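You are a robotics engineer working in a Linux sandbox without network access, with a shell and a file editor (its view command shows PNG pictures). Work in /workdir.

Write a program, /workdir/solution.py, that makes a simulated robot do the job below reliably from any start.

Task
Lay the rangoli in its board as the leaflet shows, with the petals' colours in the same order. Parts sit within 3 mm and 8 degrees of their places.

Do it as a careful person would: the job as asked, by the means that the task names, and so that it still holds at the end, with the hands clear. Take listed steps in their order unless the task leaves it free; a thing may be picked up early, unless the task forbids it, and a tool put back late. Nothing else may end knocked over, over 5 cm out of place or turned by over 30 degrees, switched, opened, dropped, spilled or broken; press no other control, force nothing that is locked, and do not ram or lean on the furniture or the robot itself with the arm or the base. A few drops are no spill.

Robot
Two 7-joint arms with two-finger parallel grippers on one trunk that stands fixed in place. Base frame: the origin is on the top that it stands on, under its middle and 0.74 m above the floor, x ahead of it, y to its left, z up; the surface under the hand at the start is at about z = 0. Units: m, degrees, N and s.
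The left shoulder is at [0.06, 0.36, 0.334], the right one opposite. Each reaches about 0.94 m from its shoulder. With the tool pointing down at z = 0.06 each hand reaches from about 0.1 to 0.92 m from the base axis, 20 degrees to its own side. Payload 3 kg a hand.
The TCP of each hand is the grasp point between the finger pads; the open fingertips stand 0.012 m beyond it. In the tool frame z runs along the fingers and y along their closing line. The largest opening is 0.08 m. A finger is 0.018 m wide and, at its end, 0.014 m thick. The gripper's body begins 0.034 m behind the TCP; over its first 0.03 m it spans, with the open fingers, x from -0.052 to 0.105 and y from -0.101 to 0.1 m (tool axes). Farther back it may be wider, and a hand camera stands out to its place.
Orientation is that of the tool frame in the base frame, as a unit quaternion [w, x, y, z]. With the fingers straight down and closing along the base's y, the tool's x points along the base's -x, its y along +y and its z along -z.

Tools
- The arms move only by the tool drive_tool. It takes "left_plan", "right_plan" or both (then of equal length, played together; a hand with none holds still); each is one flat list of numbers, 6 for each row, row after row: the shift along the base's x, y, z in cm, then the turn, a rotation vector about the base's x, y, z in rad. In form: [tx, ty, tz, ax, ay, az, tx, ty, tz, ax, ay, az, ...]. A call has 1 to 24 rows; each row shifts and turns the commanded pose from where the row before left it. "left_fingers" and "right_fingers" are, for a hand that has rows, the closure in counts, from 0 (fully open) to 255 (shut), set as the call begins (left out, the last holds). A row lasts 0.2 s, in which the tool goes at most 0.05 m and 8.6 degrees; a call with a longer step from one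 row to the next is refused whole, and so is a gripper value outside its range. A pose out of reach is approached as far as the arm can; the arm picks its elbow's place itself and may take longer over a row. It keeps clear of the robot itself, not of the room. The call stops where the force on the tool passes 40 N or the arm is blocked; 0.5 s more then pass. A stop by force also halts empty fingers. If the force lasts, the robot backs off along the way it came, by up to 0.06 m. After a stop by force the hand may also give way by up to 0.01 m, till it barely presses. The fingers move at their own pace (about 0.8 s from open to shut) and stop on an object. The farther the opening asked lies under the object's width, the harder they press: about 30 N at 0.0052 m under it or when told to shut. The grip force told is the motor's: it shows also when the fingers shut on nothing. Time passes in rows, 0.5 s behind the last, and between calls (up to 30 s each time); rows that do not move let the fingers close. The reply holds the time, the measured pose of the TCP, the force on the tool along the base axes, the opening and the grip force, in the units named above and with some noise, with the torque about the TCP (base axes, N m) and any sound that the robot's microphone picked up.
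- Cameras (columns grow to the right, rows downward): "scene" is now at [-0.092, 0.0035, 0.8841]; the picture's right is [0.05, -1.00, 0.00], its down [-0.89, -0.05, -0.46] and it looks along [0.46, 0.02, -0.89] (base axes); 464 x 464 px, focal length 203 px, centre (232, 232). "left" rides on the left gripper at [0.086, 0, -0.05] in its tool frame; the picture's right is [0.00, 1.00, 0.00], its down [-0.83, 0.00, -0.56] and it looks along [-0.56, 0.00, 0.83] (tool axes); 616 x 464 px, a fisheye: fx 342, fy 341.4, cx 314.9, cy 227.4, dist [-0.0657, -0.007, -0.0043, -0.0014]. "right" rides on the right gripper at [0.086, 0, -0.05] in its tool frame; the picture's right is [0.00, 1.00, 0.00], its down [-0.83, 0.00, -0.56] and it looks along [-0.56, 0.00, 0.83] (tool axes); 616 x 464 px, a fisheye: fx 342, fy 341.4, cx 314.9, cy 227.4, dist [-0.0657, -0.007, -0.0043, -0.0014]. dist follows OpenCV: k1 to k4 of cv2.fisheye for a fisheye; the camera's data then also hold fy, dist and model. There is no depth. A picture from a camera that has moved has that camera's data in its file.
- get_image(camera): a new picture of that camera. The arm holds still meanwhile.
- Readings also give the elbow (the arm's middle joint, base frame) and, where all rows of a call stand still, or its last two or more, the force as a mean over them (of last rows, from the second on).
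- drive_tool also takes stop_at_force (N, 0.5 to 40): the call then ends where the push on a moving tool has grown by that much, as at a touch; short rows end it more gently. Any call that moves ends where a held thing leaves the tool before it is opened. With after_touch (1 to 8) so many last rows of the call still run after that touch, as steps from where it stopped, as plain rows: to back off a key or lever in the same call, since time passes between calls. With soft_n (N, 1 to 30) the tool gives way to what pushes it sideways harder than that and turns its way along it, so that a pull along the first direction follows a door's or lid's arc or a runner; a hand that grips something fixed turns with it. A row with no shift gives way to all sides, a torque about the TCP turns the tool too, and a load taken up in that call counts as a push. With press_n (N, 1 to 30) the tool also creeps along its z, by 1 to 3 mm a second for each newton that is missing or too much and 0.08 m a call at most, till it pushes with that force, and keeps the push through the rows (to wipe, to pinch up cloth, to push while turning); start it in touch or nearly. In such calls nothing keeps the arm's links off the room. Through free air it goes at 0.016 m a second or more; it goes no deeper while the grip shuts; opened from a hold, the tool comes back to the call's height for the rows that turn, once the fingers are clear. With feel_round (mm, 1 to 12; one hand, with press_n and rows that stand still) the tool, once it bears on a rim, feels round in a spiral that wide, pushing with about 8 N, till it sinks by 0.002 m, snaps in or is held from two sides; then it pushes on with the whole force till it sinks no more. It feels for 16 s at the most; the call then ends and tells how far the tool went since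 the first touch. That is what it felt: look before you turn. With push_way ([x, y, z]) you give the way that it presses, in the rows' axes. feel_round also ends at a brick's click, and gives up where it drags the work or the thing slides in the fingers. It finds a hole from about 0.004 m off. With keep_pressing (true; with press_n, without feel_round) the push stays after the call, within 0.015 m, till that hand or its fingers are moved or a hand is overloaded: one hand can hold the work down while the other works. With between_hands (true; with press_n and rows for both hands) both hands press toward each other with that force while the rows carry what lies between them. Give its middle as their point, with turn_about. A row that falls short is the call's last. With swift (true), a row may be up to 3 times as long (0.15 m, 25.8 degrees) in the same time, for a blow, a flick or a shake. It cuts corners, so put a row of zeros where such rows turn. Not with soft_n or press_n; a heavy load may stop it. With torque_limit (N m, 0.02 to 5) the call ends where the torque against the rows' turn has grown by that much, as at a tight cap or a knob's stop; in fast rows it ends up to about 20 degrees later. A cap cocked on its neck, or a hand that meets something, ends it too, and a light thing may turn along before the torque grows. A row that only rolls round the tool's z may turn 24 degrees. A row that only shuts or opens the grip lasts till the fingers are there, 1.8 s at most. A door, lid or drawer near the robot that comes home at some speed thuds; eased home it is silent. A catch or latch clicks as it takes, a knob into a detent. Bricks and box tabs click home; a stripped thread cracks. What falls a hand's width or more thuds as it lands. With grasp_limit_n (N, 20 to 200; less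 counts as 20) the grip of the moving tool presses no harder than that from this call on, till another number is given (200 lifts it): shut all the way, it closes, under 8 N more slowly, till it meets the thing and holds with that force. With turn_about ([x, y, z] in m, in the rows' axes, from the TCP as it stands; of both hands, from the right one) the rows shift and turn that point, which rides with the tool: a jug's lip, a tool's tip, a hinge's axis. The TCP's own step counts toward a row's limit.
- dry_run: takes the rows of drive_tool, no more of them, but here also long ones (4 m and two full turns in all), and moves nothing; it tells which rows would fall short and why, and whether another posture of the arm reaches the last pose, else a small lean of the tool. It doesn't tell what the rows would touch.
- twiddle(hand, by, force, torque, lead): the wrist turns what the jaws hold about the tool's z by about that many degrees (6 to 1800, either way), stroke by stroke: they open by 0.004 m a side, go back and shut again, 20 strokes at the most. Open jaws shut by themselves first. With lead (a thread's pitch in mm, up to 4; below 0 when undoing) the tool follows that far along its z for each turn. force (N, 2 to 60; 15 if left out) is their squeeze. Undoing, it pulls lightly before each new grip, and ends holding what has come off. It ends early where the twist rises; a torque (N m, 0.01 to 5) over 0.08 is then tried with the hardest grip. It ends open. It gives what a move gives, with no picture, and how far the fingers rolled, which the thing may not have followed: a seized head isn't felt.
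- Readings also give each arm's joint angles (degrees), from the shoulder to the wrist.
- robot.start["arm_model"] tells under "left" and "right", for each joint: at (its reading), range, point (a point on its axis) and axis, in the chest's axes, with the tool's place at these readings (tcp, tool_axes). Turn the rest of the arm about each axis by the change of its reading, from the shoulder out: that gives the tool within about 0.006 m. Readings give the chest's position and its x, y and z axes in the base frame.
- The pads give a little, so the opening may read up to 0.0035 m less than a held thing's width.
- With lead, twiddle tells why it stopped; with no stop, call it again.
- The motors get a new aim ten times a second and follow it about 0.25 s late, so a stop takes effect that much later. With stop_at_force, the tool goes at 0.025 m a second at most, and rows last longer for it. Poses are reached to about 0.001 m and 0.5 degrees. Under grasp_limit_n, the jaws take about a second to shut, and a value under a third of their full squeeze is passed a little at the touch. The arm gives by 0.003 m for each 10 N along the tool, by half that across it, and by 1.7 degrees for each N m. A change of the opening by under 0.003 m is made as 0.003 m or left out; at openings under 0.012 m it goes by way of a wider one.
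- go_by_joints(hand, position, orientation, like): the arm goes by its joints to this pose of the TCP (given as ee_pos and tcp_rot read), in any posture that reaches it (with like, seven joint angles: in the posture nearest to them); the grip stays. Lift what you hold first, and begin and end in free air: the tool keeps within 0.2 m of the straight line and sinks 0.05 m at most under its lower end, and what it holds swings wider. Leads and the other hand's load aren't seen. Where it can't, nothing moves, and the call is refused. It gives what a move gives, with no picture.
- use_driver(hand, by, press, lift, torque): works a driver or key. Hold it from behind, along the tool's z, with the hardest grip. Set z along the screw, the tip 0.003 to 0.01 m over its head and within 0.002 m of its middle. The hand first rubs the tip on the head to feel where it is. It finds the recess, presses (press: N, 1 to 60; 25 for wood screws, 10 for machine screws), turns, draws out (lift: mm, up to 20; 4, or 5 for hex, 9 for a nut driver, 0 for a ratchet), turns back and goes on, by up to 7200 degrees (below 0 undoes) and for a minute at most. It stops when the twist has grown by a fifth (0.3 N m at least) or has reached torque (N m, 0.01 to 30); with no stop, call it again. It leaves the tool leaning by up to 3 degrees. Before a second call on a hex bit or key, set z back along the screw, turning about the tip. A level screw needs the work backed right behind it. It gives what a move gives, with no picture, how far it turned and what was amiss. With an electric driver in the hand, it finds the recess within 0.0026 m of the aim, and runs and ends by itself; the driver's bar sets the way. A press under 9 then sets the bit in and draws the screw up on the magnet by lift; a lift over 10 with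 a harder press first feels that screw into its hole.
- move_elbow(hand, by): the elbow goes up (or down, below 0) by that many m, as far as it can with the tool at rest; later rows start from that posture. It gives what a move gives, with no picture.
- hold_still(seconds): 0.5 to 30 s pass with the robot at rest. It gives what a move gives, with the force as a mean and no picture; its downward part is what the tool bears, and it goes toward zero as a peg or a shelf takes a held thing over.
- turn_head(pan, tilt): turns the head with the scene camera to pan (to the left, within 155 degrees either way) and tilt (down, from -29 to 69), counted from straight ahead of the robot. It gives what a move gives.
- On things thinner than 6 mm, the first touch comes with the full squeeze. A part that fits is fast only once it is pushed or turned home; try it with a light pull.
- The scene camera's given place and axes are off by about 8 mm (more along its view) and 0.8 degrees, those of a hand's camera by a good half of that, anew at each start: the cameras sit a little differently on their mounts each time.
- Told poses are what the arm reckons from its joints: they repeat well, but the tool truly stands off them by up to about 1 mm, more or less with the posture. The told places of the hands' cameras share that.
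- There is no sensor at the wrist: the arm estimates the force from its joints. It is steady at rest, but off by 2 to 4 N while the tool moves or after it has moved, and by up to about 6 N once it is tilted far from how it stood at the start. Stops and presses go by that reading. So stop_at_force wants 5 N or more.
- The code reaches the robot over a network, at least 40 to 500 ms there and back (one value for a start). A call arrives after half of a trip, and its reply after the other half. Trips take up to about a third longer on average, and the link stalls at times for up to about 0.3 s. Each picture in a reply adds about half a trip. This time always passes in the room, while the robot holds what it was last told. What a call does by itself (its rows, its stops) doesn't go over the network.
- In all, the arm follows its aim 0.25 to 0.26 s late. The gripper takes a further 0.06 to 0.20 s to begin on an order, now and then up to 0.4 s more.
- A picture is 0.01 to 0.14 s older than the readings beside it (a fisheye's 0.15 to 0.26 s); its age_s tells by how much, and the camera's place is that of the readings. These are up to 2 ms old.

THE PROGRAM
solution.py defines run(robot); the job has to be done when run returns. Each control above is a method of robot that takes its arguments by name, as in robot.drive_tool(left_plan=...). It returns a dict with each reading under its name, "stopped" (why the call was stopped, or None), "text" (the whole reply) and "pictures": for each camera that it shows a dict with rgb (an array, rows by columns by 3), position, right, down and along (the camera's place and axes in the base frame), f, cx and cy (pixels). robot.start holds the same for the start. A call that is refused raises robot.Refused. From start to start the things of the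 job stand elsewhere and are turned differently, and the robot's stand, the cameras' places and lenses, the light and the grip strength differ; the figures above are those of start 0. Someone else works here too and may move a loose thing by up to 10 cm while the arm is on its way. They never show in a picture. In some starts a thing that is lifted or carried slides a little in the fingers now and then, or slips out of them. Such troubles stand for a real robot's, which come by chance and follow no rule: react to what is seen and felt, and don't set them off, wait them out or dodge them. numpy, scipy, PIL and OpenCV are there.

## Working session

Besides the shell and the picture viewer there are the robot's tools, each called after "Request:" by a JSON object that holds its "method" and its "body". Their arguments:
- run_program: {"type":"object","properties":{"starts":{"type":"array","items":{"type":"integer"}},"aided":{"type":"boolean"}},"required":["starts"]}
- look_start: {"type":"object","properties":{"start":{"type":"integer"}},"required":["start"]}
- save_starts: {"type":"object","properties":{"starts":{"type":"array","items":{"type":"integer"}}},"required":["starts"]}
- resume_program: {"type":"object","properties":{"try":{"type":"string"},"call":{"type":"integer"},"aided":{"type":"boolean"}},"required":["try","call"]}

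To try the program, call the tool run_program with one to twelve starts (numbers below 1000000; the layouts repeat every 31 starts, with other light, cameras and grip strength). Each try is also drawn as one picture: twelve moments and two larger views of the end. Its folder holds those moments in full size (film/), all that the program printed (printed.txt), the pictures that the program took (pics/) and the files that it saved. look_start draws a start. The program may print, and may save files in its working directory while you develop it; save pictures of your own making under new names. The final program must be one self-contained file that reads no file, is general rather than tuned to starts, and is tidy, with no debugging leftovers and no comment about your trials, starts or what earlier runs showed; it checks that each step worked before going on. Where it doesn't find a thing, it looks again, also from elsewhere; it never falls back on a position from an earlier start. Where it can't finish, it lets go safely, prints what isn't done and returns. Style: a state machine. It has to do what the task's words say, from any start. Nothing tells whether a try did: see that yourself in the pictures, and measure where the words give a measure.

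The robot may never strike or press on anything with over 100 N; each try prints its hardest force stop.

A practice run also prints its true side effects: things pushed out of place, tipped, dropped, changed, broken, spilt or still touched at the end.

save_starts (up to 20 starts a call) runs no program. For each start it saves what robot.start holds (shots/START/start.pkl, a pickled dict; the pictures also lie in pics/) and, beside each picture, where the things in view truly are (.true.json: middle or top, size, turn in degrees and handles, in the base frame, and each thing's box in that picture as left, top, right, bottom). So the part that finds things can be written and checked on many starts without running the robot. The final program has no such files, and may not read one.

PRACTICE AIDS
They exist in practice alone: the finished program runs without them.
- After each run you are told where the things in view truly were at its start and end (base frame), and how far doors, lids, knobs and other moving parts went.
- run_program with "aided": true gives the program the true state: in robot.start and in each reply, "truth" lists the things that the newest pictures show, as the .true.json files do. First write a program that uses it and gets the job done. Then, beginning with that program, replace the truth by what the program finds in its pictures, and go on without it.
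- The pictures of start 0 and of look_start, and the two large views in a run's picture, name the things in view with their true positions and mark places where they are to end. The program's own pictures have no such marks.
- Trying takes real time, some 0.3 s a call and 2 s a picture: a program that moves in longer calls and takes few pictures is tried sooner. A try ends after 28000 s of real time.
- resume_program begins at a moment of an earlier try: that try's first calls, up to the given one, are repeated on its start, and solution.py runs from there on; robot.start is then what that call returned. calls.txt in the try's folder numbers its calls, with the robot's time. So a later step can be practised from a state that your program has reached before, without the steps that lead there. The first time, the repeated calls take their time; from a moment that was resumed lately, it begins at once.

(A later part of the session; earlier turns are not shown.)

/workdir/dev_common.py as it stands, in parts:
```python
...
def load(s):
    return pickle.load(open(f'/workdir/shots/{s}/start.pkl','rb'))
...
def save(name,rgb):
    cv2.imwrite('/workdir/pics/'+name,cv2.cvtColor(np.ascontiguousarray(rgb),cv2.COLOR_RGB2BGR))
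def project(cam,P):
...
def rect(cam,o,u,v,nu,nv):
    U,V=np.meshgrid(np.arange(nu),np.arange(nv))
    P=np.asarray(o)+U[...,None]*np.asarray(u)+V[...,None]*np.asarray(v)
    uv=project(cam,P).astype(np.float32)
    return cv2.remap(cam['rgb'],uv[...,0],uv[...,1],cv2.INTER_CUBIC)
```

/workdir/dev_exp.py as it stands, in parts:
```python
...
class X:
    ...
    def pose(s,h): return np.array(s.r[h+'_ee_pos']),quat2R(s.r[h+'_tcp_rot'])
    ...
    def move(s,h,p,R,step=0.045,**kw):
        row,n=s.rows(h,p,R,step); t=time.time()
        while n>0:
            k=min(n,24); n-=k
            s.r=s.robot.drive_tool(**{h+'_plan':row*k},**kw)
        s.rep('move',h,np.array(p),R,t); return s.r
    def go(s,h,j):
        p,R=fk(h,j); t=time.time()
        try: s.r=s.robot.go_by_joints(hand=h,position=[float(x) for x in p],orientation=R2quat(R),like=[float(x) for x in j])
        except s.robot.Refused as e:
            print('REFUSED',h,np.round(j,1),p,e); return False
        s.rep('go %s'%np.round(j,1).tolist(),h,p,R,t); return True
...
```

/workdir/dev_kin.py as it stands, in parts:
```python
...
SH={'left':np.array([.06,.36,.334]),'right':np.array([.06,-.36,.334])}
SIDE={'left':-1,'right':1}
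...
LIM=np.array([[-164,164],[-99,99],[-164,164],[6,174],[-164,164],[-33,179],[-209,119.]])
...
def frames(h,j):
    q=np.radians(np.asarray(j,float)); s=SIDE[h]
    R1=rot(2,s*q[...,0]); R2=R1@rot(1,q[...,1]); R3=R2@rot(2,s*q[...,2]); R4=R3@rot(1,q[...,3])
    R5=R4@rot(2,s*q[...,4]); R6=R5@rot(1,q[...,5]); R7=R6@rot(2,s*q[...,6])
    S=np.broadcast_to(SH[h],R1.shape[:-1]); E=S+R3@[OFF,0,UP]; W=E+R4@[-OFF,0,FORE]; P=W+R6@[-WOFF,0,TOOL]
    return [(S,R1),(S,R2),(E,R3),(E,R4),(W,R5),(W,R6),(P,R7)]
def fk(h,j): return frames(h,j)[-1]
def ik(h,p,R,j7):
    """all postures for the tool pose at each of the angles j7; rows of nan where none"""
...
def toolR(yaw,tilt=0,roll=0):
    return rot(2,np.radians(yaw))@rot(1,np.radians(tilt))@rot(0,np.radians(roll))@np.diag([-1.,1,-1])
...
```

```bash
cd /workdir; cut -c1-260 runs/005_start0/printed.txt | grep -v "^left_\|^right_\|^chest\|^head\|^clock" | head -22; cat > dev_body.py <<'E'
from dev_kin import *
# frame index, centre, radius
def chain(f,a,b,r,n): return [(f,*c,r) for c in np.linspace(a,b,n)]
BALLS=np.array(
 chain(0,(0,0,-.19),(0,0,-.07),.06,4)+chain(0,(0,-.03,0),(0,-.075,0),.06,2)+
 chain(1,(0,.03,0),(0,.075,0),.06,2)+chain(1,(0,0,.08),(0,0,.2),.06,4)+
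 chain(2,(-.0825,0,-.08),(0,.03,0),.058,3)+chain(2,(0,.06,0),(0,.06,0),.055,1)+
 chain(3,(0,-.02,0),(0,-.06,0),.055,2)+chain(3,(-.06,-.01,.05),(-.0825,0,.11),.058,2)+
 chain(4,(0,0,-.23),(0,.02,-.19),.056,2)+chain(4,(0,.065,-.15),(0,.085,-.06),.035,3)+chain(4,(0,.03,0),(0,.08,0),.052,2)+
 chain(5,(0,-.005,0),(0,-.005,0),.05,1)+chain(5,(-.088,0,-.04),(-.088,0,.04),.048,3)+
 chain(6,(0,0,-.13),(0,0,-.13),.047,1))
def balls(h,j):
    F=frames(h,j); O=np.stack([f[0] for f in F],-2); R=np.stack([f[1] for f in F],-3); k=BALLS[:,0].astype(int)
    return O[...,k,:]+np.einsum('...nij,nj->...ni',R[...,k,:,:],BALLS[:,1:4])
E
python3 -c "
from dev_common import *
from dev_body import *
L=pickle.load(open('runs/005_start0/log.pkl','rb'))
ims=[]
for c,cam,r,_,_ in L[:8]:
    im=cam['rgb'].copy()
    for h in ('left','right'):
        if h==c: continue
        for b,rad in zip(balls(h,r[h+'_joint angles']),BALLS[:,4]):
            d=b-cam['position']; n=np.linalg.norm(d); d/=n
            if d@cam['along']<0.3: continue
            u=np.cross(d,[0.3,0.5,1]); u/=np.linalg.norm(u); v=np.cross(d,u); t=np.linspace(0,6.3,30)[:,None]
            uv=project(cam,b-d*rad**2/n+rad*np.sqrt(max(0,1-(rad/n)**2))*(np.cos(t)*u+np.sin(t)*v))
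            if np.abs(uv).max()<3000: cv2.polylines(im,[uv.astype(np.int32)],False,(0,255,0),1)
        p,R=fk(h,r[h+'_joint angles'])
        if c!='scene':
          for z in (-.034,-.064,-.1):
            Q=np.array([[-.052,-.1,z],[.105,-.1,z],[.105,.1,z],[-.052,.1,z],[-.052,-.1,z]]); Q=np.concatenate([np.linspace(a,b,10) for a,b in zip(Q,Q[1:])])
            uv=project(cam,p+Q@R.T)
            if np.abs(uv).max()<3000: cv2.polylines(im,[uv.astype(np.int32)],False,(255,0,0),1)
    if c!='scene': im=im[::-1,::-1]
    ims.append(np.pad(im,((0,0),(0,616-im.shape[1]),(0,0))))
ims.append(ims[0]*0)
save('c3.png',np.vstack([np.hstack(ims[i*3:i*3+3]) for i in range(3)]))
"
```

```text
/workdir/runs/005_start0
go [27.4, -28.3, 9.8, 151.6, 5.5, 56.5, 33.0] left [0.36 0.13 0.3 ] err [ 0.   0.4 -0.3] [-0.1  0.1  0.2] None [27.0, -28.4, 10.1, 151.7, 5.9, 56.5, 32.8] 1.6 0.93 w 0.0799 0.0 [-0.3, -0.5, -1.4]
move right [ 0.36 -0.15  0.36] err [ 0.1  0.4 -0.6] [-0.  -0.1 -0.1] None [37.8, -43.7, -13.5, 159.7, 28.5, 50.1, -79.4] 4.8 1.89 w 0.0799 0.0 [1.7, 0.8, -2.7]
move left [0.36 0.13 0.3 ] err [ 0.2  0.5 -0.2] [0.4 0.1 0. ] None [10.6, -30.8, 26.0, 151.1, 15.0, 58.2, 115.3] 8.7 2.12 w 0.0799 0.0 [-0.5, -0.2, 0.1]
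move right [ 0.36 -0.1   0.3 ] err [-0.1  0.   0.3] [ 0.3 -0.   0.1] None [61.3, -37.0, -31.9, 164.6, 61.6, 31.4, -110.2] 10.6 0.92 w 0.0799 0.1 [2.3, -0.3, -0.3]
move left [0.36 0.13 0.3 ] err [-0.1 -0.1  0. ] [0.2 0.1 0. ] None [26.9, -28.3, 10.4, 151.5, 5.7, 56.7, 32.9] 14.3 1.97 w 0.0799 0.0 [-0.2, -1.0, 0.3]
move left [0.45 0.45 0.35] err [ 0.3  0.7 -0.6] [0.1 0.1 0. ] None [8.6, -28.3, -19.7, 142.8, -10.3, 64.5, -4.4] 17.9 1.5 w 0.0799 0.1 [-2.3, -0.1, 0.2]
move right [ 0.33 -0.05  0.25] err [0.2 0.1 0. ] [ 0.2 -0.  -0.2] None [36.7, -17.3, 12.5, 150.2, 5.1, 46.8, -44.8] 20.2 1.33 w 0.0799 0.0 [0.9, -1.7, -0.7]
move right [ 0.28 -0.05  0.15] err [-0.7  0.2 -0.9] [0.1 0.1 0.2] None [50.7, -5.8, 2.1, 156.3, 16.3, 35.2, -131.2] 23.3 1.97 w 0.0799 0.1 [0.7, 0.0, 0.3]
move right [0.28 0.15 0.15] err [0.3 0.2 0.7] [-0.1 -0.2 -0. ] None [58.0, 16.2, 7.3, 127.8, 13.3, 34.2, -85.9] 25.8 1.3 w 0.0799 0.0 [0.1, -1.7, -0.4]
move right [ 0.4  -0.05  0.3 ] err [-0.3  0.7  0.6] [0.1 0.1 0. ] None [49.2, -12.9, -6.6, 137.8, -1.6, 55.0, -46.4] 29.3 1.87 w 0.0799 0.0 [-0.5, -0.8, -0.7]
go [-5.1, -23.8, -7.7, 148.1, -3.8, 55.6, -10.0] right [ 0.45 -0.45  0.3 ] err [-0.4  0.   0.2] [ 0.1  0.2 -0.1] None [-4.7, -23.8, -8.1, 148.0, -3.9, 55.8, -9.8] 31.9 1.7 w 0.0799 0.0 [-0.5, -0.1, -1.5]
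0.0401 33.8
0.017 35.2
0.0 23.4 36.5
move left [0.4  0.45 0.03] err [ 0.3  0.3 -0.8] [-0.1 -0.1  0. ] None [-0.3, 16.3, -6.9, 160.3, 31.2, 3.9, -38.1] 38.9 1.38 w 0.0 23.4 [-1.0, 0.8, -0.9]
move left [0.4   0.45  0.005] err [-0.2 -0.1  7.4] [-0.1  0.   0. ] stopped in row 11 (left hand): the force on the tool passed its limit at 40 N (the readings are from after the stop); the commanded pose is now the measured one [-5.4, 20.2, -1.4, 159.0, 33.6,
left joints allow a turn about the tool's z of: [250.0, -190.0]
stops so far: 1, the hardest at 40 N
stopped in row 11 (left hand): the force on the tool passed its limit at 40 N (the readings are from after the stop); the commanded pose is now the measured one
up left [0.4   0.45  0.022] err [0. 0. 0.] [0. 0. 0.] None [-2.5, 17.9, -4.5, 159.7, 32.2, 2.8, -39.0] 44.4 1798423355.44 w 0.0799 0.0 [-1.3, -0.1, -0.1]
move left [0.4   0.45  0.005] err [-0.5 -0.1  7.4] [ 0.  -0.1  0. ] stopped in row 8 (left hand): the force on the tool changed by as much as was asked; the commanded pose now lies on the row's line, as far along as the tool got [-5.5, 20.2, -1.3, 159.0, 33.5,
```

View /workdir/pics/c3.png

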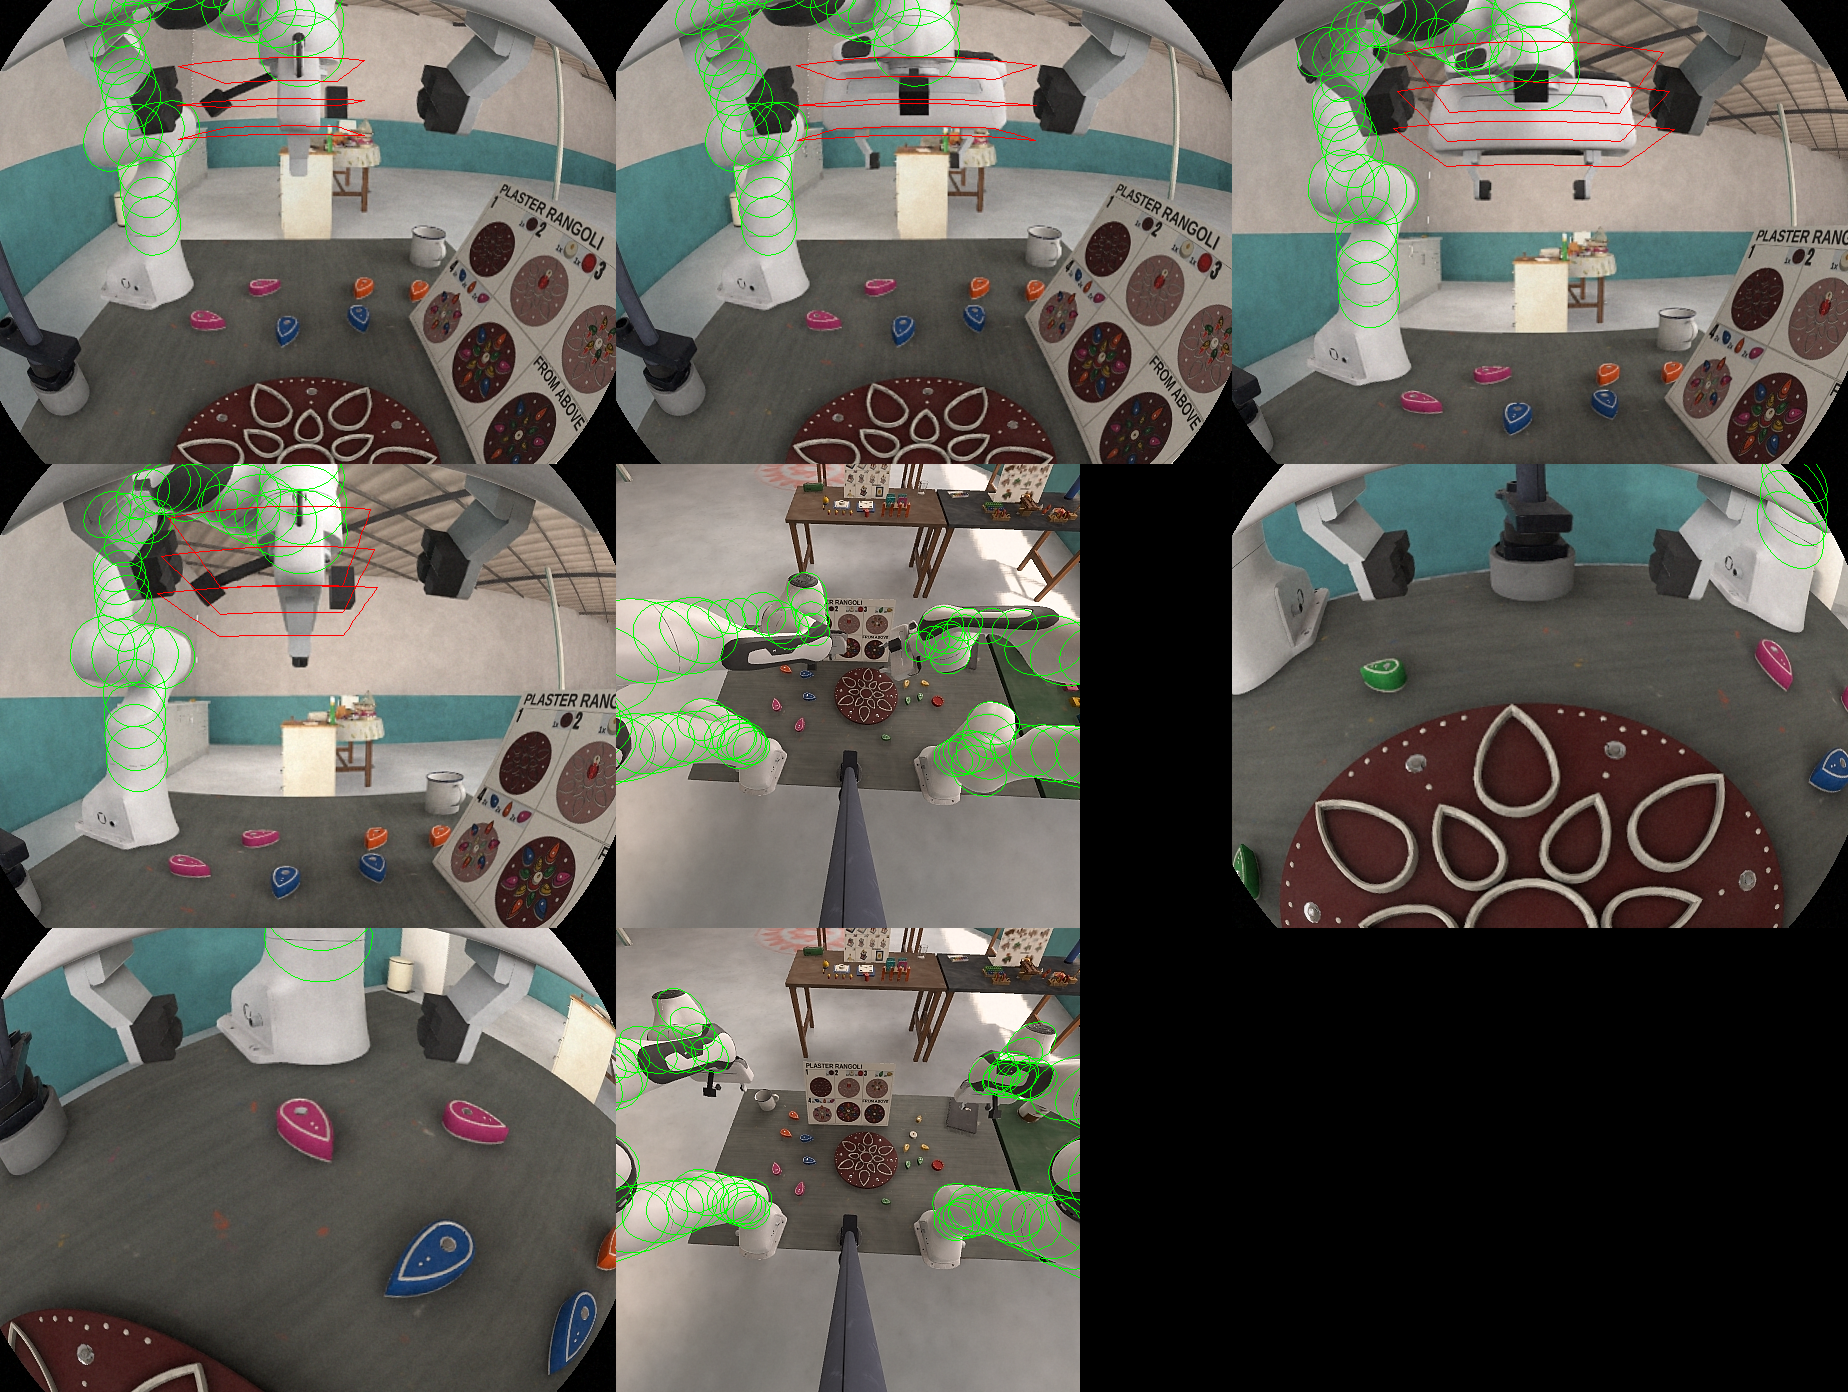

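```bash
cd /workdir; python3 -c "
from dev_common import *
from dev_body import *
L=pickle.load(open('runs/005_start0/log.pkl','rb'))
def grid(im,step,o,r,su=1,sv=1):
    im=im.copy()
    for k in range(0,im.shape[1],step):
        cv2.line(im,(k,0),(k,im.shape[0]),(0,255,0),1); cv2.putText(im,'%d'%round((o[0]+su*k*r)*1000),(k+2,12),0,0.4,(255,0,0),1)
    for k in range(0,im.shape[0],step):
        cv2.line(im,(0,k),(im.shape[1],k),(0,255,0),1); cv2.putText(im,'%d'%round((o[1]+sv*k*r)*1000),(2,k+12),0,0.4,(255,0,0),1)
    return im
r=0.0005; ims=[]
for i,ax in ((0,0),(1,1),(3,0)):
    c,cam,rr,_,_=L[i]; p,R=fk('left',rr['left_joint angles'])
    im=rect(cam,p-R[:,ax]*0.14-R[:,2]*0.2,R[:,ax]*r,R[:,2]*r,560,480); ims.append(grid(im,40,(-.14,-.2),r))
r=0.0005
c,cam,rr,_,_=L[5]; ims.append(grid(rect(cam,np.array([0,-.14,.22]),[0,r,0],[0,0,-r],560,480),40,(-.14,.22),r,1,-1))
c,cam,rr,_,_=L[0]; ims.append(grid(rect(cam,np.array([-.14,0,.22]),[r,0,0],[0,0,-r],560,480),40,(-.14,.22),r,1,-1))
c,cam,rr,_,_=L[6]; ims.append(grid(rect(cam,np.array([.06-.16,.36-.14,0]),[r,0,0],[0,r,0],560,480),40,(-.16,-.14),r,1,1))
save('c3.png',np.vstack([np.hstack(ims[i*3:i*3+3]) for i in range(2)]))
"
```

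```text
(no output)
```

View /workdir/pics/c3.png

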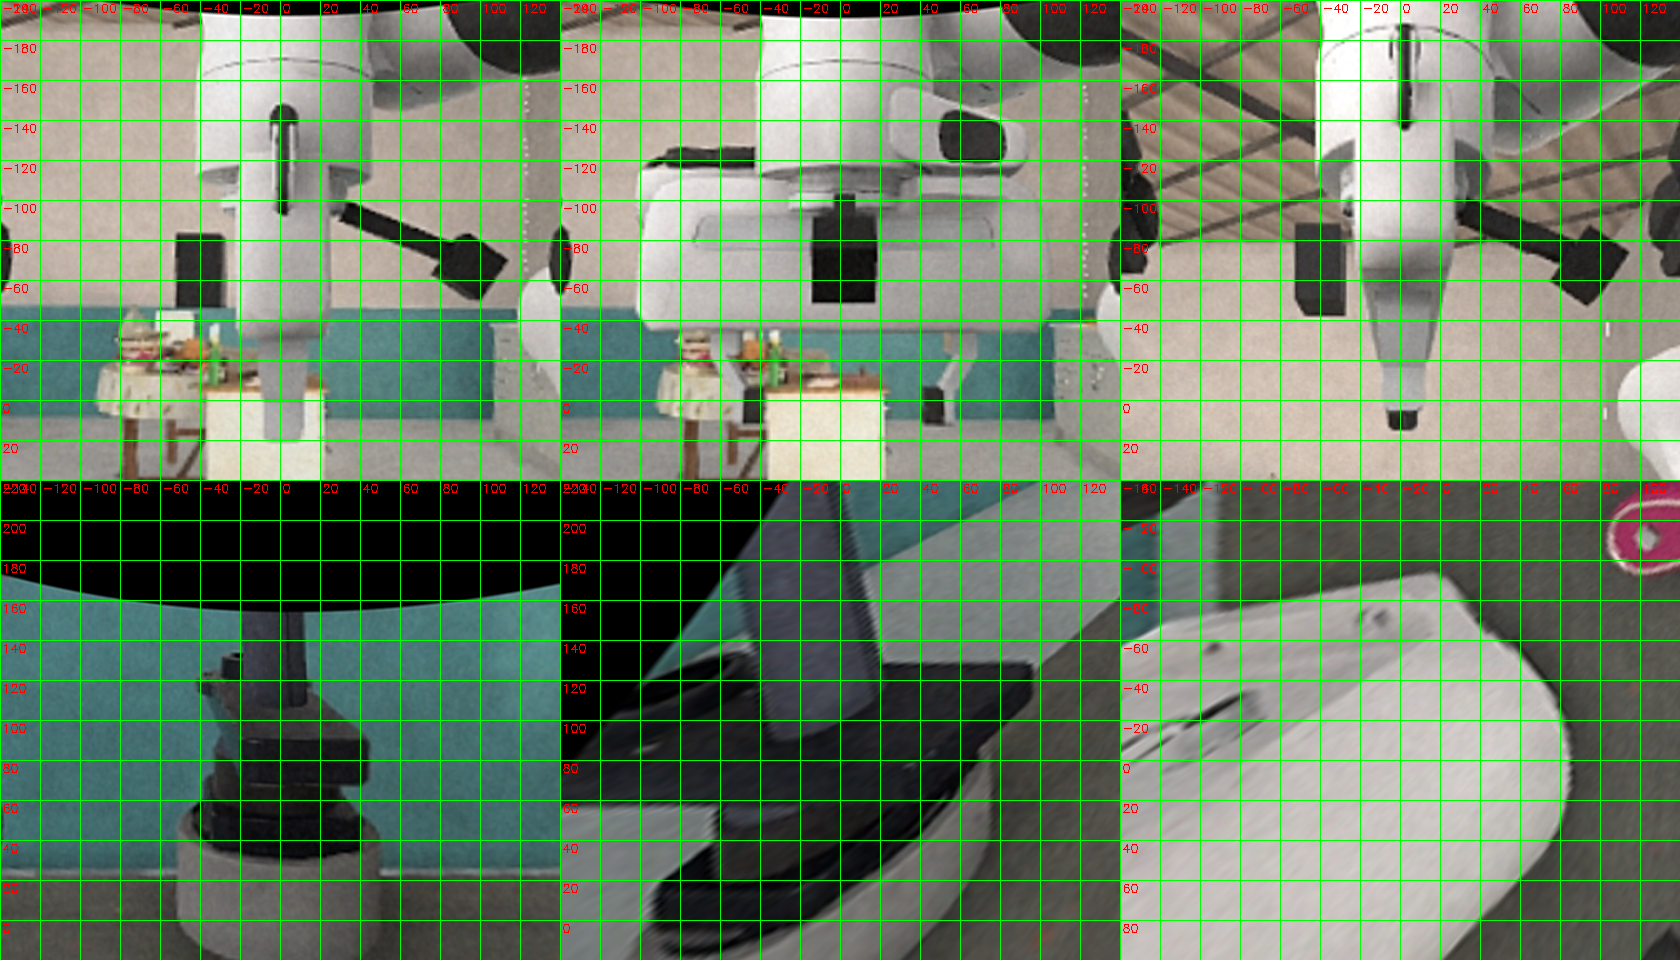

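```bash
cd /workdir; cat > dev_body.py <<'E'
from dev_kin import *
def chain(f,a,b,r,n): return [(f,*c,r) for c in np.linspace(a,b,n)]
BALLS=np.array(
 chain(0,(0,0,-.19),(0,0,-.07),.058,4)+chain(0,(0,-.03,0),(0,-.072,0),.058,2)+
 chain(1,(0,.03,0),(0,.072,0),.058,2)+chain(1,(0,0,.08),(0,0,.2),.058,4)+
 chain(2,(-.0825,0,-.08),(0,.03,0),.056,3)+chain(2,(0,.058,0),(0,.058,0),.053,1)+
 chain(3,(0,-.02,0),(0,-.058,0),.053,2)+chain(3,(-.06,-.01,.05),(-.0825,0,.11),.056,2)+
 chain(4,(0,0,-.23),(0,.02,-.19),.055,2)+chain(4,(0,.065,-.15),(0,.085,-.06),.035,3)+chain(4,(0,.03,0),(0,.08,0),.05,2)+
 chain(5,(0,-.005,0),(0,-.005,0),.048,1)+chain(5,(-.088,0,-.04),(-.088,0,.04),.047,3)+
 chain(6,(0,0,-.135),(0,0,-.135),.046,1)+chain(6,(0,-.068,-.135),(0,-.068,-.135),.024,1)+chain(6,(0,.072,-.115),(0,.072,-.115),.022,1)+
 chain(6,(0,-.078,-.082),(0,.078,-.082),.029,5)+chain(6,(0,-.083,-.052),(0,.083,-.052),.022,7)+
 chain(6,(-.036,0,-.058),(-.036,0,-.075),.02,2)+chain(6,(.06,0,-.084),(.06,0,-.084),.012,1)+chain(6,(.093,0,-.067),(.093,0,-.067),.024,1)+
 chain(6,(0,-.055,-.022),(0,.055,-.022),.014,2)+chain(6,(0,-.046,.003),(0,.046,.003),.011,2))
FR=BALLS[:,0].astype(int); RAD=BALLS[:,4]
def balls(h,j):
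    F=frames(h,j); O=np.stack([f[0] for f in F],-2); R=np.stack([f[1] for f in F],-3)
    return O[...,FR,:]+np.einsum('...nij,nj->...ni',R[...,FR,:,:],BALLS[:,1:4]*[1,SIDE[h],1])
A,B=np.where(((FR[:,None]<=1)&(FR[None]>=4))|((FR[:,None]==2)&(FR[None]>=5)))
def seg(P,a,b):
    a=np.array(a);b=np.array(b); t=np.clip((P-a)@(b-a)/((b-a)@(b-a)),0,1); return np.linalg.norm(P-a-t[...,None]*(b-a),axis=-1)
def cyl(P,c,r,top):
    d=np.hypot(P[...,0]-c[0],P[...,1]-c[1])-r; z=P[...,2]-top
    return np.where((d>0)&(z>0),np.hypot(d,z),np.maximum(d,z))
def box(P,lo,hi):
    q=np.maximum(np.array(lo)-P,P-np.array(hi)); return np.linalg.norm(np.maximum(q,0),axis=-1)+np.minimum(q.max(-1),0)
def selfgap(h,j,parts=False):
    P=balls(h,j)
    d1=(np.linalg.norm(P[...,A,:]-P[...,B,:],axis=-1)-RAD[A]-RAD[B]).min(-1)
    Q=P[...,FR>=2,:]; r=RAD[FR>=2]
    d2=np.min([np.minimum(np.minimum(cyl(Q,s,.072,.06),cyl(Q,s,.06,.4 if s is not SH[h] else .14)),np.minimum(box(Q,s*[1,1,0]+[-.15,-.065,0],s*[1,1,0]+[-.01,.065,.11]),box(Q,s*[1,1,0]+[-.15,-.093,0],s*[1,1,0]+[0,.093,.025]))) for s in SH.values()],0)
    d3=np.min([cyl(Q,(0,0),.05,.07),box(Q,(-.06,-.03,.07),(.065,.03,.115)),seg(Q,(-.01,0,.1),(-.12,0,.88))-.022],0)
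    out=np.stack([d1,(d2-r).min(-1),(d3-r).min(-1)],-1)
    return out if parts else out.min(-1)
def margin(j): return np.minimum(j-LIM[:,0],LIM[:,1]-j).min(-1)
def sols(h,p,R,m=3,step=3):
    S=ik(h,np.array(p),R,np.arange(-207,118,step)).reshape(-1,7); return S[margin(S)>m]
E
python3 -c "
from dev_body import *
np.set_printoptions(precision=0,suppress=True,linewidth=200)
h='right'
for r in (.13,.15,.18,.21,.24,.27):
  print('r',r)
  for tilt in (0,15,30,40,-12):
    line=''; bj=None; bg=-1
    for yaw in range(-180,180,30):
        p=SH[h]*[1,1,0]+[r,0,.02]; R=toolR(yaw,tilt)
        S=sols(h,p,R)
        if len(S)==0: line+='     .  '; continue
        g=selfgap(h,S); sc=np.minimum(g*1000,margin(S)*3); k=sc.argmax(); line+=' %4d/%2d'%(g[k]*1000,margin(S)[k])
        if sc[k]>bg: bg=sc[k]; bj=(yaw,S[k])
    print('  tilt %3d'%tilt,line,bj)
"
```

```text
r 0.13
  tilt   0     8/ 3   13/ 3  -15/ 3  -36/ 3  -15/ 3  -16/ 3  -46/ 3  -16/ 3  -15/ 3  -36/ 3  -15/ 3   13/ 3 (-150, array([ -23.,   15.,    8.,  170., -159.,    6.,  -66.]))
  tilt  15      .       .       .    -33/ 3   -6/ 7   -7/12  -26/ 6   -7/11   -6/ 6  -33/ 4     .       .   None
  tilt  30      .       .    -46/ 5  -28/ 9    2/ 7    8/ 5   -1/ 3    8/ 5    2/ 8  -28/ 9  -46/ 5     .   (30, array([   4.,   36.,   17.,  152.,  148.,  -28., -156.]))
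  tilt  40      .    -48/ 3  -52/ 4  -24/ 4    8/ 3   22/ 7   17/ 6   22/ 4    8/ 3  -24/ 6  -52/ 9  -42/ 3 (-30, array([ 90.,  65., -65., 167.,  81.,  90., -39.]))
  tilt -12    22/ 9   25/ 8   -7/ 8  -34/ 4     .       .       .       .       .    -34/ 4   -7/ 8   25/ 8 (-150, array([ 17.,  22.,   8., 165., 142.,  -7.,  33.]))
r 0.15
  tilt   0    25/ 6   31/ 6   -1/ 5  -16/ 3   -1/ 5    0/ 3  -26/ 5    0/ 3   -1/ 5  -16/ 3   -1/ 5   31/ 6 (-180, array([ -20.,   16.,    6.,  168., -156.,    4.,  -39.]))
  tilt  15      .       .    -14/ 3  -13/ 5    7/ 5   10/ 6   -6/ 6   10/ 5    7/ 6  -13/ 5  -14/ 3     .   (-30, array([-50.,  32.,  56., 167., 110., -19., -75.]))
  tilt  30      .       .    -26/ 3  -16/14   17/ 8   27/ 4   18/ 4   27/ 4   17/ 8  -16/14  -26/ 5     .   (-60, array([ 110.,  -45., -131.,  154.,  142.,  -25., -105.]))
  tilt  40      .    -40/ 3  -32/ 7  -19/ 4   24/ 5   42/10   37/10   36/ 7   24/ 5  -19/ 9  -32/ 9  -29/ 3 (0, array([ 97.,  59., -64., 163.,  69.,  76., -48.]))
  tilt -12    39/14   43/13    5/ 7  -15/ 3  -11/ 3     .       .       .    -11/ 4  -15/ 3    5/ 7   43/13 (-150, array([ 13.,  23.,   6., 160., 151., -10.,  18.]))
r 0.18
  tilt   0    54/10   59/10   23/ 8    5/ 7   23/ 8   22/ 7    2/ 4   22/ 7   23/ 8    5/ 7   23/ 8   59/10 (-180, array([ -14.,   17.,    1.,  163., -152.,    0.,  -42.]))
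  tilt  15      .     23/ 3   13/ 4    5/12   33/16   38/13   23/10   38/13   33/12    5/12   13/ 6   23/ 3 (-30, array([ -33.,   29.,   33.,  153.,  151.,  -17., -123.]))
  tilt  30      .       .      3/ 9    6/ 5   43/ 7   57/ 8   48/ 8   19/ 7   43/ 7    6/15    3/ 9     .   (0, array([ 97.,  53., -66., 165.,  73.,  65., -48.]))
  tilt  40      .    -13/ 3   -2/10    8/ 9   49/ 9   72/15   48/16   40/15   24/ 7    8/ 5   -2/ 6  -13/ 4 (0, array([-98.,  72.,  66., 158., -72.,  88.,  51.]))
  tilt -12    68/17   71/17   31/10    5/ 5   15/ 5    8/ 3  -17/ 3    8/ 3   15/ 5    5/ 3   31/11   71/17 (-150, array([  5.,  24.,  12., 156., 145., -14.,  21.]))
r 0.21
  tilt   0    83/15   89/15   51/15   34/14   51/15   46/15   28/12   46/15   51/15   34/14   51/15   89/15 (-180, array([  -7.,   19.,   -5.,  159., -147.,   -3.,  -45.]))
  tilt  15    14/ 4   52/ 7   41/12   34/13   60/17   67/12   53/10   67/12   60/17   34/13   41/12   52/ 7 (60, array([  23.,   27.,   -0.,  152.,  145.,  -16., -183.]))
  tilt  30      .     15/ 4   29/10   35/14   70/ 8   86/13   78/13   40/11   30/ 6   35/13   29/10   15/ 4 (0, array([ 94.,  57., -67., 160.,  71.,  68., -48.]))
  tilt  40      .      3/ 3   20/14   37/ 8   76/13  102/19   75/21   64/19   41/12   37/ 8   20/13    3/ 4 (0, array([-94.,  75.,  67., 153., -70.,  90.,  51.]))
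  tilt -12    97/13  100/15   59/19   34/14   43/12   34/ 9    9/ 6   34/ 9   43/12   34/11   59/19  100/15 (-120, array([ 20.,  25.,   2., 154., 142., -13.,   0.]))
r 0.24
  tilt   0   111/19  111/19   79/19   63/19   79/19   73/19   55/18   73/19   79/19   63/19   79/19  111/19 (-180, array([  -0.,   21.,  -12.,  154., -143.,   -7.,  -48.]))
  tilt  15    38/10   42/12   70/16   64/21   89/13   90/ 9   83/ 9   67/ 9   89/13   64/21   70/16   42/12 (-90, array([ -42.,   27.,   15.,  152., -142.,  -11., -156.]))
  tilt  30      .     42/ 7   56/16   65/13   97/12  100/18   62/19   54/18   41/11   65/13   56/16   42/ 7 (0, array([-96.,  72.,  69., 155., -76.,  83.,  51.]))
  tilt  40      .     25/ 7   48/19   66/10  103/18  119/24  102/25   90/24   58/18   65/ 9   48/18   25/ 7 (0, array([ 87.,  68., -67., 149.,  64.,  84., -48.]))
  tilt -12   126/10  128/11   87/16   64/20   72/17   58/13   39/12   58/13   72/16   64/20   87/16  128/11 (-90, array([ 36.,  25., -12., 153., 142.,  -9., -27.]))
r 0.27
  tilt   0   118/22  118/22  108/22   93/22  108/22  102/22   84/22  102/22  108/22   93/22  108/22  118/22 (-180, array([   8.,   23.,  -20.,  151., -133.,  -11.,  -57.]))
  tilt  15    68/14   72/16   98/20   93/18   95/11   99/13  101/14   72/13   52/11   93/18   98/20   72/16 (-120, array([ -57.,   29.,   30.,  153., -142.,   -2., -129.]))
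  tilt  30    21/ 4   38/10   85/20   94/11  107/18  116/22  105/23   80/22   54/18   77/11   85/20   69/10 (0, array([ 88.,  65., -68., 150.,  69.,  76., -48.]))
  tilt  40      .     50/10   77/22   95/14  117/23  127/28  130/30  115/28   82/23   47/14   77/22   50/10 (0, array([ 81.,  64., -66., 144.,  60.,  81., -45.]))
  tilt -12    34/11   77/12  116/12   93/20  100/21   89/17   69/16   89/17  100/21   93/20  116/12   31/12 (-60, array([  33.,   23.,  -34.,  153., -142.,   -3., -156.]))
```

```bash
cd /workdir; cat > solution.py <<'E'
import sys; sys.path.insert(0,'/workdir')
from dev_exp import *
from dev_body import *
def run(robot):
    x=X(robot); h='right'
    x.move('left',[0.45,0.5,0.3],toolR(0))
    x.move(h,[0.42,-0.42,0.2],toolR(0))
    def best(r,yaw,z,tilt=0,az=0):
        a=np.radians(az); p=SH[h]*[1,1,0]+[r*np.cos(a),r*np.sin(a),z]; S=sols(h,p,toolR(yaw+az,tilt),m=1,step=1)
        S=S[np.abs(S[:,1])<50]
        sc=np.minimum(margin(S),12)*3+np.minimum(selfgap(h,S),.03)*1000-0.03*np.linalg.norm(S-x.j(h),axis=1)
        return S[sc.argmax()]
    for r,yaw,z in ((.26,180,.12),(.2,180,.08),(.17,180,.06),(.15,180,.06),(.14,180,.05),(.13,180,.05),(.125,180,.05),(.22,180,.08),(.22,90,.06),(.2,90,.06),(.19,90,.06),(.18,90,.06),(.17,90,.06),(.24,90,.06),(.22,0,.06),(.2,0,.06),(.19,0,.06),(.18,0,.06)):
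        j=best(r,yaw,z); print(r,yaw,'gap',np.round(selfgap(h,j,True)*1000),'margin %.1f'%margin(j))
        if x.go(h,j):
            d=robot.dry_run(right_plan=[0,0,-(z-0.02)*100,0,0,0])['text']; print('     down:',d)
            d=robot.dry_run(right_plan=[-4,0,0,0,0,0])['text']; print('     in:',d)
    x.go(h,best(.26,0,.08)); x.go(h,best(.4,0,.1))
    p0,R=x.pose(h)
    for d in ([0,0,0],[0,0,0],[.05,0,0],[.05,0,0],[.05,0,0],[0,0,0],[-.05,0,0],[-.05,0,0],[0,.1,0],[0,-.1,0],[0,0,-.5],[0,0,0],[0,0,-.5],[0,0,1],[0,0,0],[0,0,0]):
        x.r=robot.drive_tool(right_plan=list(d)+[0,0,0]); print(d,np.round((x.pose(h)[0]-p0)*1000,1),x.r['clock'])
E
```

```text
(no output)
```

Request:
{"method": "run_program", "body": {"starts": [0], "aided": true}}

```text
start 0: the program ran to its end; ended at 57 s after 52 calls; force stops 0; side effects: none; picture: runs/006_start0/film.png
truly, at the start (base frame, m): rangoli board middle [0.365, -0.065, 0.012], turned -95.0 degrees; small yellow petal middle [0.438, -0.357, 0.01], turned -117.0 degrees; small green petal middle [0.156, -0.155, 0.01], turned -101.0 degrees; small yellow petal middle [0.432, -0.264, 0.01], turned 160.0 degrees; small green petal middle [0.337, -0.263, 0.01], turned 175.0 degrees; small yellow petal middle [0.617, -0.347, 0.01], turned -23.0 degrees; small green petal middle [0.36, -0.323, 0.01], turned 167.0 degrees; large pink petal middle [0.198, 0.229, 0.01], turned -11.0 degrees; large orange petal middle [0.602, 0.323, 0.01], turned -125.0 degrees; large blue petal middle [0.337, 0.205, 0.01], turned -101.0 degrees; large pink petal middle [0.29, 0.356, 0.01], turned 23.0 degrees; large orange petal middle [0.487, 0.345, 0.01], turned -119.0 degrees; large blue petal middle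 [0.465, 0.236, 0.01], turned -86.0 degrees; lamp dish middle [0.344, -0.405, 0.01], turned -164.0 degrees; tea light middle [0.511, -0.306, 0.017], turned -152.0 degrees; leaflet middle [0.659, 0.032, 0.133], turned -89.0 degrees
truly, at the end (base frame, m): rangoli board middle [0.365, -0.065, 0.012], turned -95.0 degrees; small yellow petal middle [0.438, -0.357, 0.01], turned -117.0 degrees; small green petal middle [0.156, -0.155, 0.01], turned -101.0 degrees; small yellow petal middle [0.432, -0.264, 0.01], turned 160.0 degrees; small green petal middle [0.337, -0.263, 0.01], turned 175.0 degrees; small yellow petal middle [0.617, -0.347, 0.01], turned -23.0 degrees; small green petal middle [0.36, -0.323, 0.01], turned 167.0 degrees; large pink petal middle [0.198, 0.229, 0.01], turned -11.0 degrees; large orange petal middle [0.602, 0.323, 0.01], turned -125.0 degrees; large blue petal middle [0.337, 0.205, 0.01], turned -101.0 degrees; large pink petal middle [0.29, 0.356, 0.01], turned 23.0 degrees; large orange petal middle [0.487, 0.345, 0.01], turned -119.0 degrees; large blue petal middle [0.465, 0.236, 0.01], turned -86.0 degrees; lamp dish middle [0.344, -0.405, 0.01], turned -164.0 degrees; tea light middle [0.511, -0.306, 0.017], turned -152.0 degrees; notebook middle [0.66, -0.59, 0.007], turned -107.0 degrees
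  73. 291.] margin 14.6
go [37.7, 17.0, -52.0, 159.4, -125.9, -16.6, 24.0] right [ 0.3  -0.36  0.06] err [-0.2  0.1 -0.3] [0.  0.2 0.2] None [38.0, 17.3, -52.4, 159.4, -125.5, -16.8, 23.4] 24.6 0.74 w 0.0799 0.0 [-2.4, -2.6, -0.4]
     down: every row is in reach
     in: right hand would fall short: row 1 (row 1: the arm would meet the robot's body; short by 0.005 m and 0.0 degrees; no clear posture reaches the last pose from here; it does with the tool turned by [-11.0, 11.0, 0.0] degrees about the base axes)
0.22 0 gap [ 30.  43. 291.] margin 10.0
go [39.1, 14.4, -55.6, 164.0, -122.8, -14.1, 108.0] right [ 0.28 -0.36  0.06] err [-0.5  0.2 -0.1] [-0.1 -0.1 -0.2] None [41.9, 14.7, -58.9, 165.1, -119.0, -14.3, 103.9] 28.5 1.86 w 0.0799 0.1 [1.4, -0.8, -1.4]
     down: every row is in reach
     in: right hand would fall short: row 1 (row 1: the arm would meet the robot's body; short by 0.039 m and 0.0 degrees; no clear posture reaches the last pose from here; it does with the tool turned by [0.0, 30.0, 0.0] degrees about the base axes)
0.2 0 gap [ 26.  23. 291.] margin 12.0
REFUSED right [ -19.    10.4   30.3  162.   149.5  -10.4 -139. ] [ 0.26 -0.36  0.06] it found no way there; nothing moved
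0.19 0 gap [ 16.  13. 285.] margin 10.8
REFUSED right [ -16.2    9.4   27.   163.2  153.1   -9.4 -143. ] [ 0.25 -0.36  0.06] it found no way there; nothing moved
0.18 0 gap [  7.   3. 279.] margin 9.2
REFUSED right [ -15.     8.4   25.9  164.8  154.4   -8.5 -144. ] [ 0.24 -0.36  0.06] it found no way there; nothing moved
go [138.6, -16.5, -128.1, 153.0, 141.4, -21.0, -134.0] right [ 0.32 -0.36  0.08] err [ 0.  -0.1  0. ] [-0.1 -0.2  0.2] None [132.7, -18.2, -120.7, 154.6, 134.0, -22.0, -125.7] 37.3 3.82 w 0.0799 0.1 [0.8, -1.6, -0.9]
go [88.6, 38.4, -77.9, 150.4, 65.8, 41.7, -45.0] right [ 0.46 -0.36  0.1 ] err [-0.5  0.   0.4] [-0.  -0.2 -0.2] None [88.0, 35.6, -77.4, 150.9, 63.7, 39.3, -43.7] 40.2 1.59 w 0.0799 0.1 [0.5, -1.6, 0.0]
[0, 0, 0] [ 0.8  0.  -0.2] 41.4
[0, 0, 0] [ 0.8  0.  -0.2] 42.5
[0.05, 0, 0] [ 0.8  0.  -0.2] 43.6
[0.05, 0, 0] [ 1.8 -0.1 -0.3] 44.6
[0.05, 0, 0] [ 1.8  0.  -0.3] 45.7
[0, 0, 0] [ 1.8  0.  -0.3] 46.8
[-0.05, 0, 0] [ 1.8  0.  -0.3] 47.8
[-0.05, 0, 0] [ 0.8  0.  -0.1] 48.8
[0, 0.1, 0] [ 0.6  1.2 -0.2] 49.9
[0, -0.1, 0] [ 0.7 -0.1 -0.3] 50.9
[0, 0, -0.5] [ 0.8 -0.2 -5.8] 52.0
[0, 0, 0] [ 0.7 -0.1 -5.7] 53.0
[0, 0, -0.5] [  0.8   0.2 -10.5] 54.1
[0, 0, 1] [ 0.6 -0.5 -0.5] 55.2
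[0, 0, 0] [ 0.7 -0.4 -0.6] 56.2
[0, 0, 0] [ 0.7 -0.4 -0.6] 57.3
```

```bash
cd /workdir; sed -e 's/ w 0.0.*//' $(ls -d runs/* | tail -1)/printed.txt | cut -c1-260
```

```text
move left [0.45 0.5  0.3 ] err [ 0.8 -0.1 -0.6] [0. 0. 0.] None [1.9, -22.2, -20.9, 145.5, -9.4, 55.7, -12.2] 3.2 1.97
move right [ 0.42 -0.42  0.2 ] err [-0.6  0.1 -0.1] [ 0.1 -0.2  0.1] None [-3.3, -19.1, -6.8, 161.2, -3.4, 37.7, -7.2] 5.0 1.02
0.26 180 gap [ 96. 148. 279.] margin 6.7
go [59.5, 11.1, -66.6, 151.2, -156.6, -26.3, -28.0] right [ 0.32 -0.36  0.12] err [-0.  -0.5  0.1] [ 0.2 -0.2  0.2] None [57.1, 10.1, -64.0, 151.1, -158.4, -25.8, -26.4] 9.6 2.82
     down: every row is in reach
     in: every row is in reach
0.2 180 gap [ 53.  84. 293.] margin 11.8
go [45.2, 8.3, -55.4, 162.2, -152.1, -14.7, -37.0] right [ 0.26 -0.36  0.08] err [-0.1 -0.1  0.3] [-0.  -0.2  0.2] None [46.5, 8.2, -57.1, 162.5, -151.2, -14.5, -38.4] 11.7 0.93
     down: every row is in reach
     in: right hand would fall short: row 1 (row 1: the arm would meet the robot's body; short by 0.01 m and 0.0 degrees; no clear posture reaches the last pose from here; it does with the tool turned by [-15.0, 0.0, 0.0] degrees about the base axes)
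0.17 180 gap [ 56.  54. 273.] margin 7.7
go [13.7, 7.4, -24.9, 166.3, -155.7, -7.6, -35.0] right [ 0.23 -0.36  0.06] err [ 0.1 -0.1 -0.4] [0.  0.2 0.2] None [16.3, 7.6, -29.2, 166.8, -151.5, -7.6, -41.2] 14.3 1.17
     down: every row is in reach
     in: right hand would fall short: row 1 (row 1: the arm would meet the robot's body; short by 0.024 m and 0.0 degrees; no clear posture reaches the last pose from here; it does with the tool turned by [0.0, 30.0, 0.0] degrees about the base axes)
0.15 180 gap [ 36.  34. 263.] margin 4.6
REFUSED right [  11.     5.6  -22.2  169.4 -159.    -5.9  -32. ] [ 0.21 -0.36  0.06] it found no way there; nothing moved
0.14 180 gap [ 28.  24. 257.] margin 3.5
REFUSED right [  -5.1    7.2   -6.9  170.5 -159.9   -2.5  -32. ] [ 0.2  -0.36  0.05] it found no way there; nothing moved
0.13 180 gap [ 18.  14. 253.] margin 2.1
REFUSED right [  -7.4    6.5   -4.5  171.9 -161.8   -1.7  -30. ] [ 0.19 -0.36  0.05] it found no way there; nothing moved
0.125 180 gap [ 13.   9. 251.] margin 1.3
REFUSED right [  -8.9    6.2   -3.3  172.7 -162.2   -1.2  -30. ] [ 0.185 -0.36   0.05 ] it found no way there; nothing moved
0.22 180 gap [ 79. 104. 295.] margin 12.1
go [38.7, 10.3, -48.0, 158.6, -151.9, -16.3, -36.0] right [ 0.28 -0.36  0.08] err [0.  0.5 0.1] [-0.   0.3  0.1] None [38.3, 10.4, -47.3, 158.4, -152.3, -16.6, -35.4] 18.1 1.18
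     down: every row is in reach
     in: every row is in reach
0.22 90 gap [ 55.  53. 298.] margin 12.0
go [32.6, 13.5, -47.5, 162.0, -131.3, -13.2, 28.0] right [ 0.28 -0.36  0.06] err [-0.2  0.1 -0.1] [-0.   0.2 -0. ] None [36.4, 14.0, -52.3, 163.1, -126.3, -13.8, 22.0] 21.4 1.64
     down: every row is in reach
     in: right hand would fall short: row 1 (row 1: the arm would meet the robot's body; short by 0.025 m and 0.0 degrees; no clear posture reaches the last pose from here; it does with the tool turned by [0.0, 30.0, 0.0] degrees about the base axes)
0.2 90 gap [ 35.  33. 310.] margin 12.0
REFUSED right [  19.    10.4  -30.3  162.  -149.5  -10.4   49. ] [ 0.26 -0.36  0.06] it found no way there; nothing moved
0.19 90 gap [ 25.  23. 311.] margin 10.8
REFUSED right [  16.2    9.4  -27.   163.2 -153.1   -9.4   53. ] [ 0.25 -0.36  0.06] it found no way there; nothing moved
0.18 90 gap [ 15.  13. 311.] margin 9.2
REFUSED right [  15.     8.4  -25.9  164.8 -154.4   -8.5   54. ] [ 0.24 -0.36  0.06] it found no way there; nothing moved
0.17 90 gap [  5.   3. 311.] margin 7.7
REFUSED right [  13.7    7.4  -24.9  166.3 -155.7   -7.6   55. ] [ 0.23 -0.36  0.06] it found no way there; nothing moved
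0.24 90 gap [ 60.  73. 291.] margin 14.6
go [37.7, 17.0, -52.0, 159.4, -125.9, -16.6, 24.0] right [ 0.3  -0.36  0.06] err [-0.2  0.1 -0.3] [0.  0.2 0.2] None [38.0, 17.3, -52.4, 159.4, -125.5, -16.8, 23.4] 24.6 0.74
     down: every row is in reach
     in: right hand would fall short: row 1 (row 1: the arm would meet the robot's body; short by 0.005 m and 0.0 degrees; no clear posture reaches the last pose from here; it does with the tool turned by [-11.0, 11.0, 0.0] degrees about the base axes)
0.22 0 gap [ 30.  43. 291.] margin 10.0
go [39.1, 14.4, -55.6, 164.0, -122.8, -14.1, 108.0] right [ 0.28 -0.36  0.06] err [-0.5  0.2 -0.1] [-0.1 -0.1 -0.2] None [41.9, 14.7, -58.9, 165.1, -119.0, -14.3, 103.9] 28.5 1.86
     down: every row is in reach
     in: right hand would fall short: row 1 (row 1: the arm would meet the robot's body; short by 0.039 m and 0.0 degrees; no clear posture reaches the last pose from here; it does with the tool turned by [0.0, 30.0, 0.0] degrees about the base axes)
0.2 0 gap [ 26.  23. 291.] margin 12.0
REFUSED right [ -19.    10.4   30.3  162.   149.5  -10.4 -139. ] [ 0.26 -0.36  0.06] it found no way there; nothing moved
0.19 0 gap [ 16.  13. 285.] margin 10.8
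REFUSED right [ -16.2    9.4   27.   163.2  153.1   -9.4 -143. ] [ 0.25 -0.36  0.06] it found no way there; nothing moved
0.18 0 gap [  7.   3. 279.] margin 9.2
REFUSED right [ -15.     8.4   25.9  164.8  154.4   -8.5 -144. ] [ 0.24 -0.36  0.06] it found no way there; nothing moved
go [138.6, -16.5, -128.1, 153.0, 141.4, -21.0, -134.0] right [ 0.32 -0.36  0.08] err [ 0.  -0.1  0. ] [-0.1 -0.2  0.2] None [132.7, -18.2, -120.7, 154.6, 134.0, -22.0, -125.7] 37.3 3.82
go [88.6, 38.4, -77.9, 150.4, 65.8, 41.7, -45.0] right [ 0.46 -0.36  0.1 ] err [-0.5  0.   0.4] [-0.  -0.2 -0.2] None [88.0, 35.6, -77.4, 150.9, 63.7, 39.3, -43.7] 40.2 1.59
[0, 0, 0] [ 0.8  0.  -0.2] 41.4
[0, 0, 0] [ 0.8  0.  -0.2] 42.5
[0.05, 0, 0] [ 0.8  0.  -0.2] 43.6
[0.05, 0, 0] [ 1.8 -0.1 -0.3] 44.6
[0.05, 0, 0] [ 1.8  0.  -0.3] 45.7
[0, 0, 0] [ 1.8  0.  -0.3] 46.8
[-0.05, 0, 0] [ 1.8  0.  -0.3] 47.8
[-0.05, 0, 0] [ 0.8  0.  -0.1] 48.8
[0, 0.1, 0] [ 0.6  1.2 -0.2] 49.9
[0, -0.1, 0] [ 0.7 -0.1 -0.3] 50.9
[0, 0, -0.5] [ 0.8 -0.2 -5.8] 52.0
[0, 0, 0] [ 0.7 -0.1 -5.7] 53.0
[0, 0, -0.5] [  0.8   0.2 -10.5] 54.1
[0, 0, 1] [ 0.6 -0.5 -0.5] 55.2
[0, 0, 0] [ 0.7 -0.4 -0.6] 56.2
[0, 0, 0] [ 0.7 -0.4 -0.6] 57.3
```

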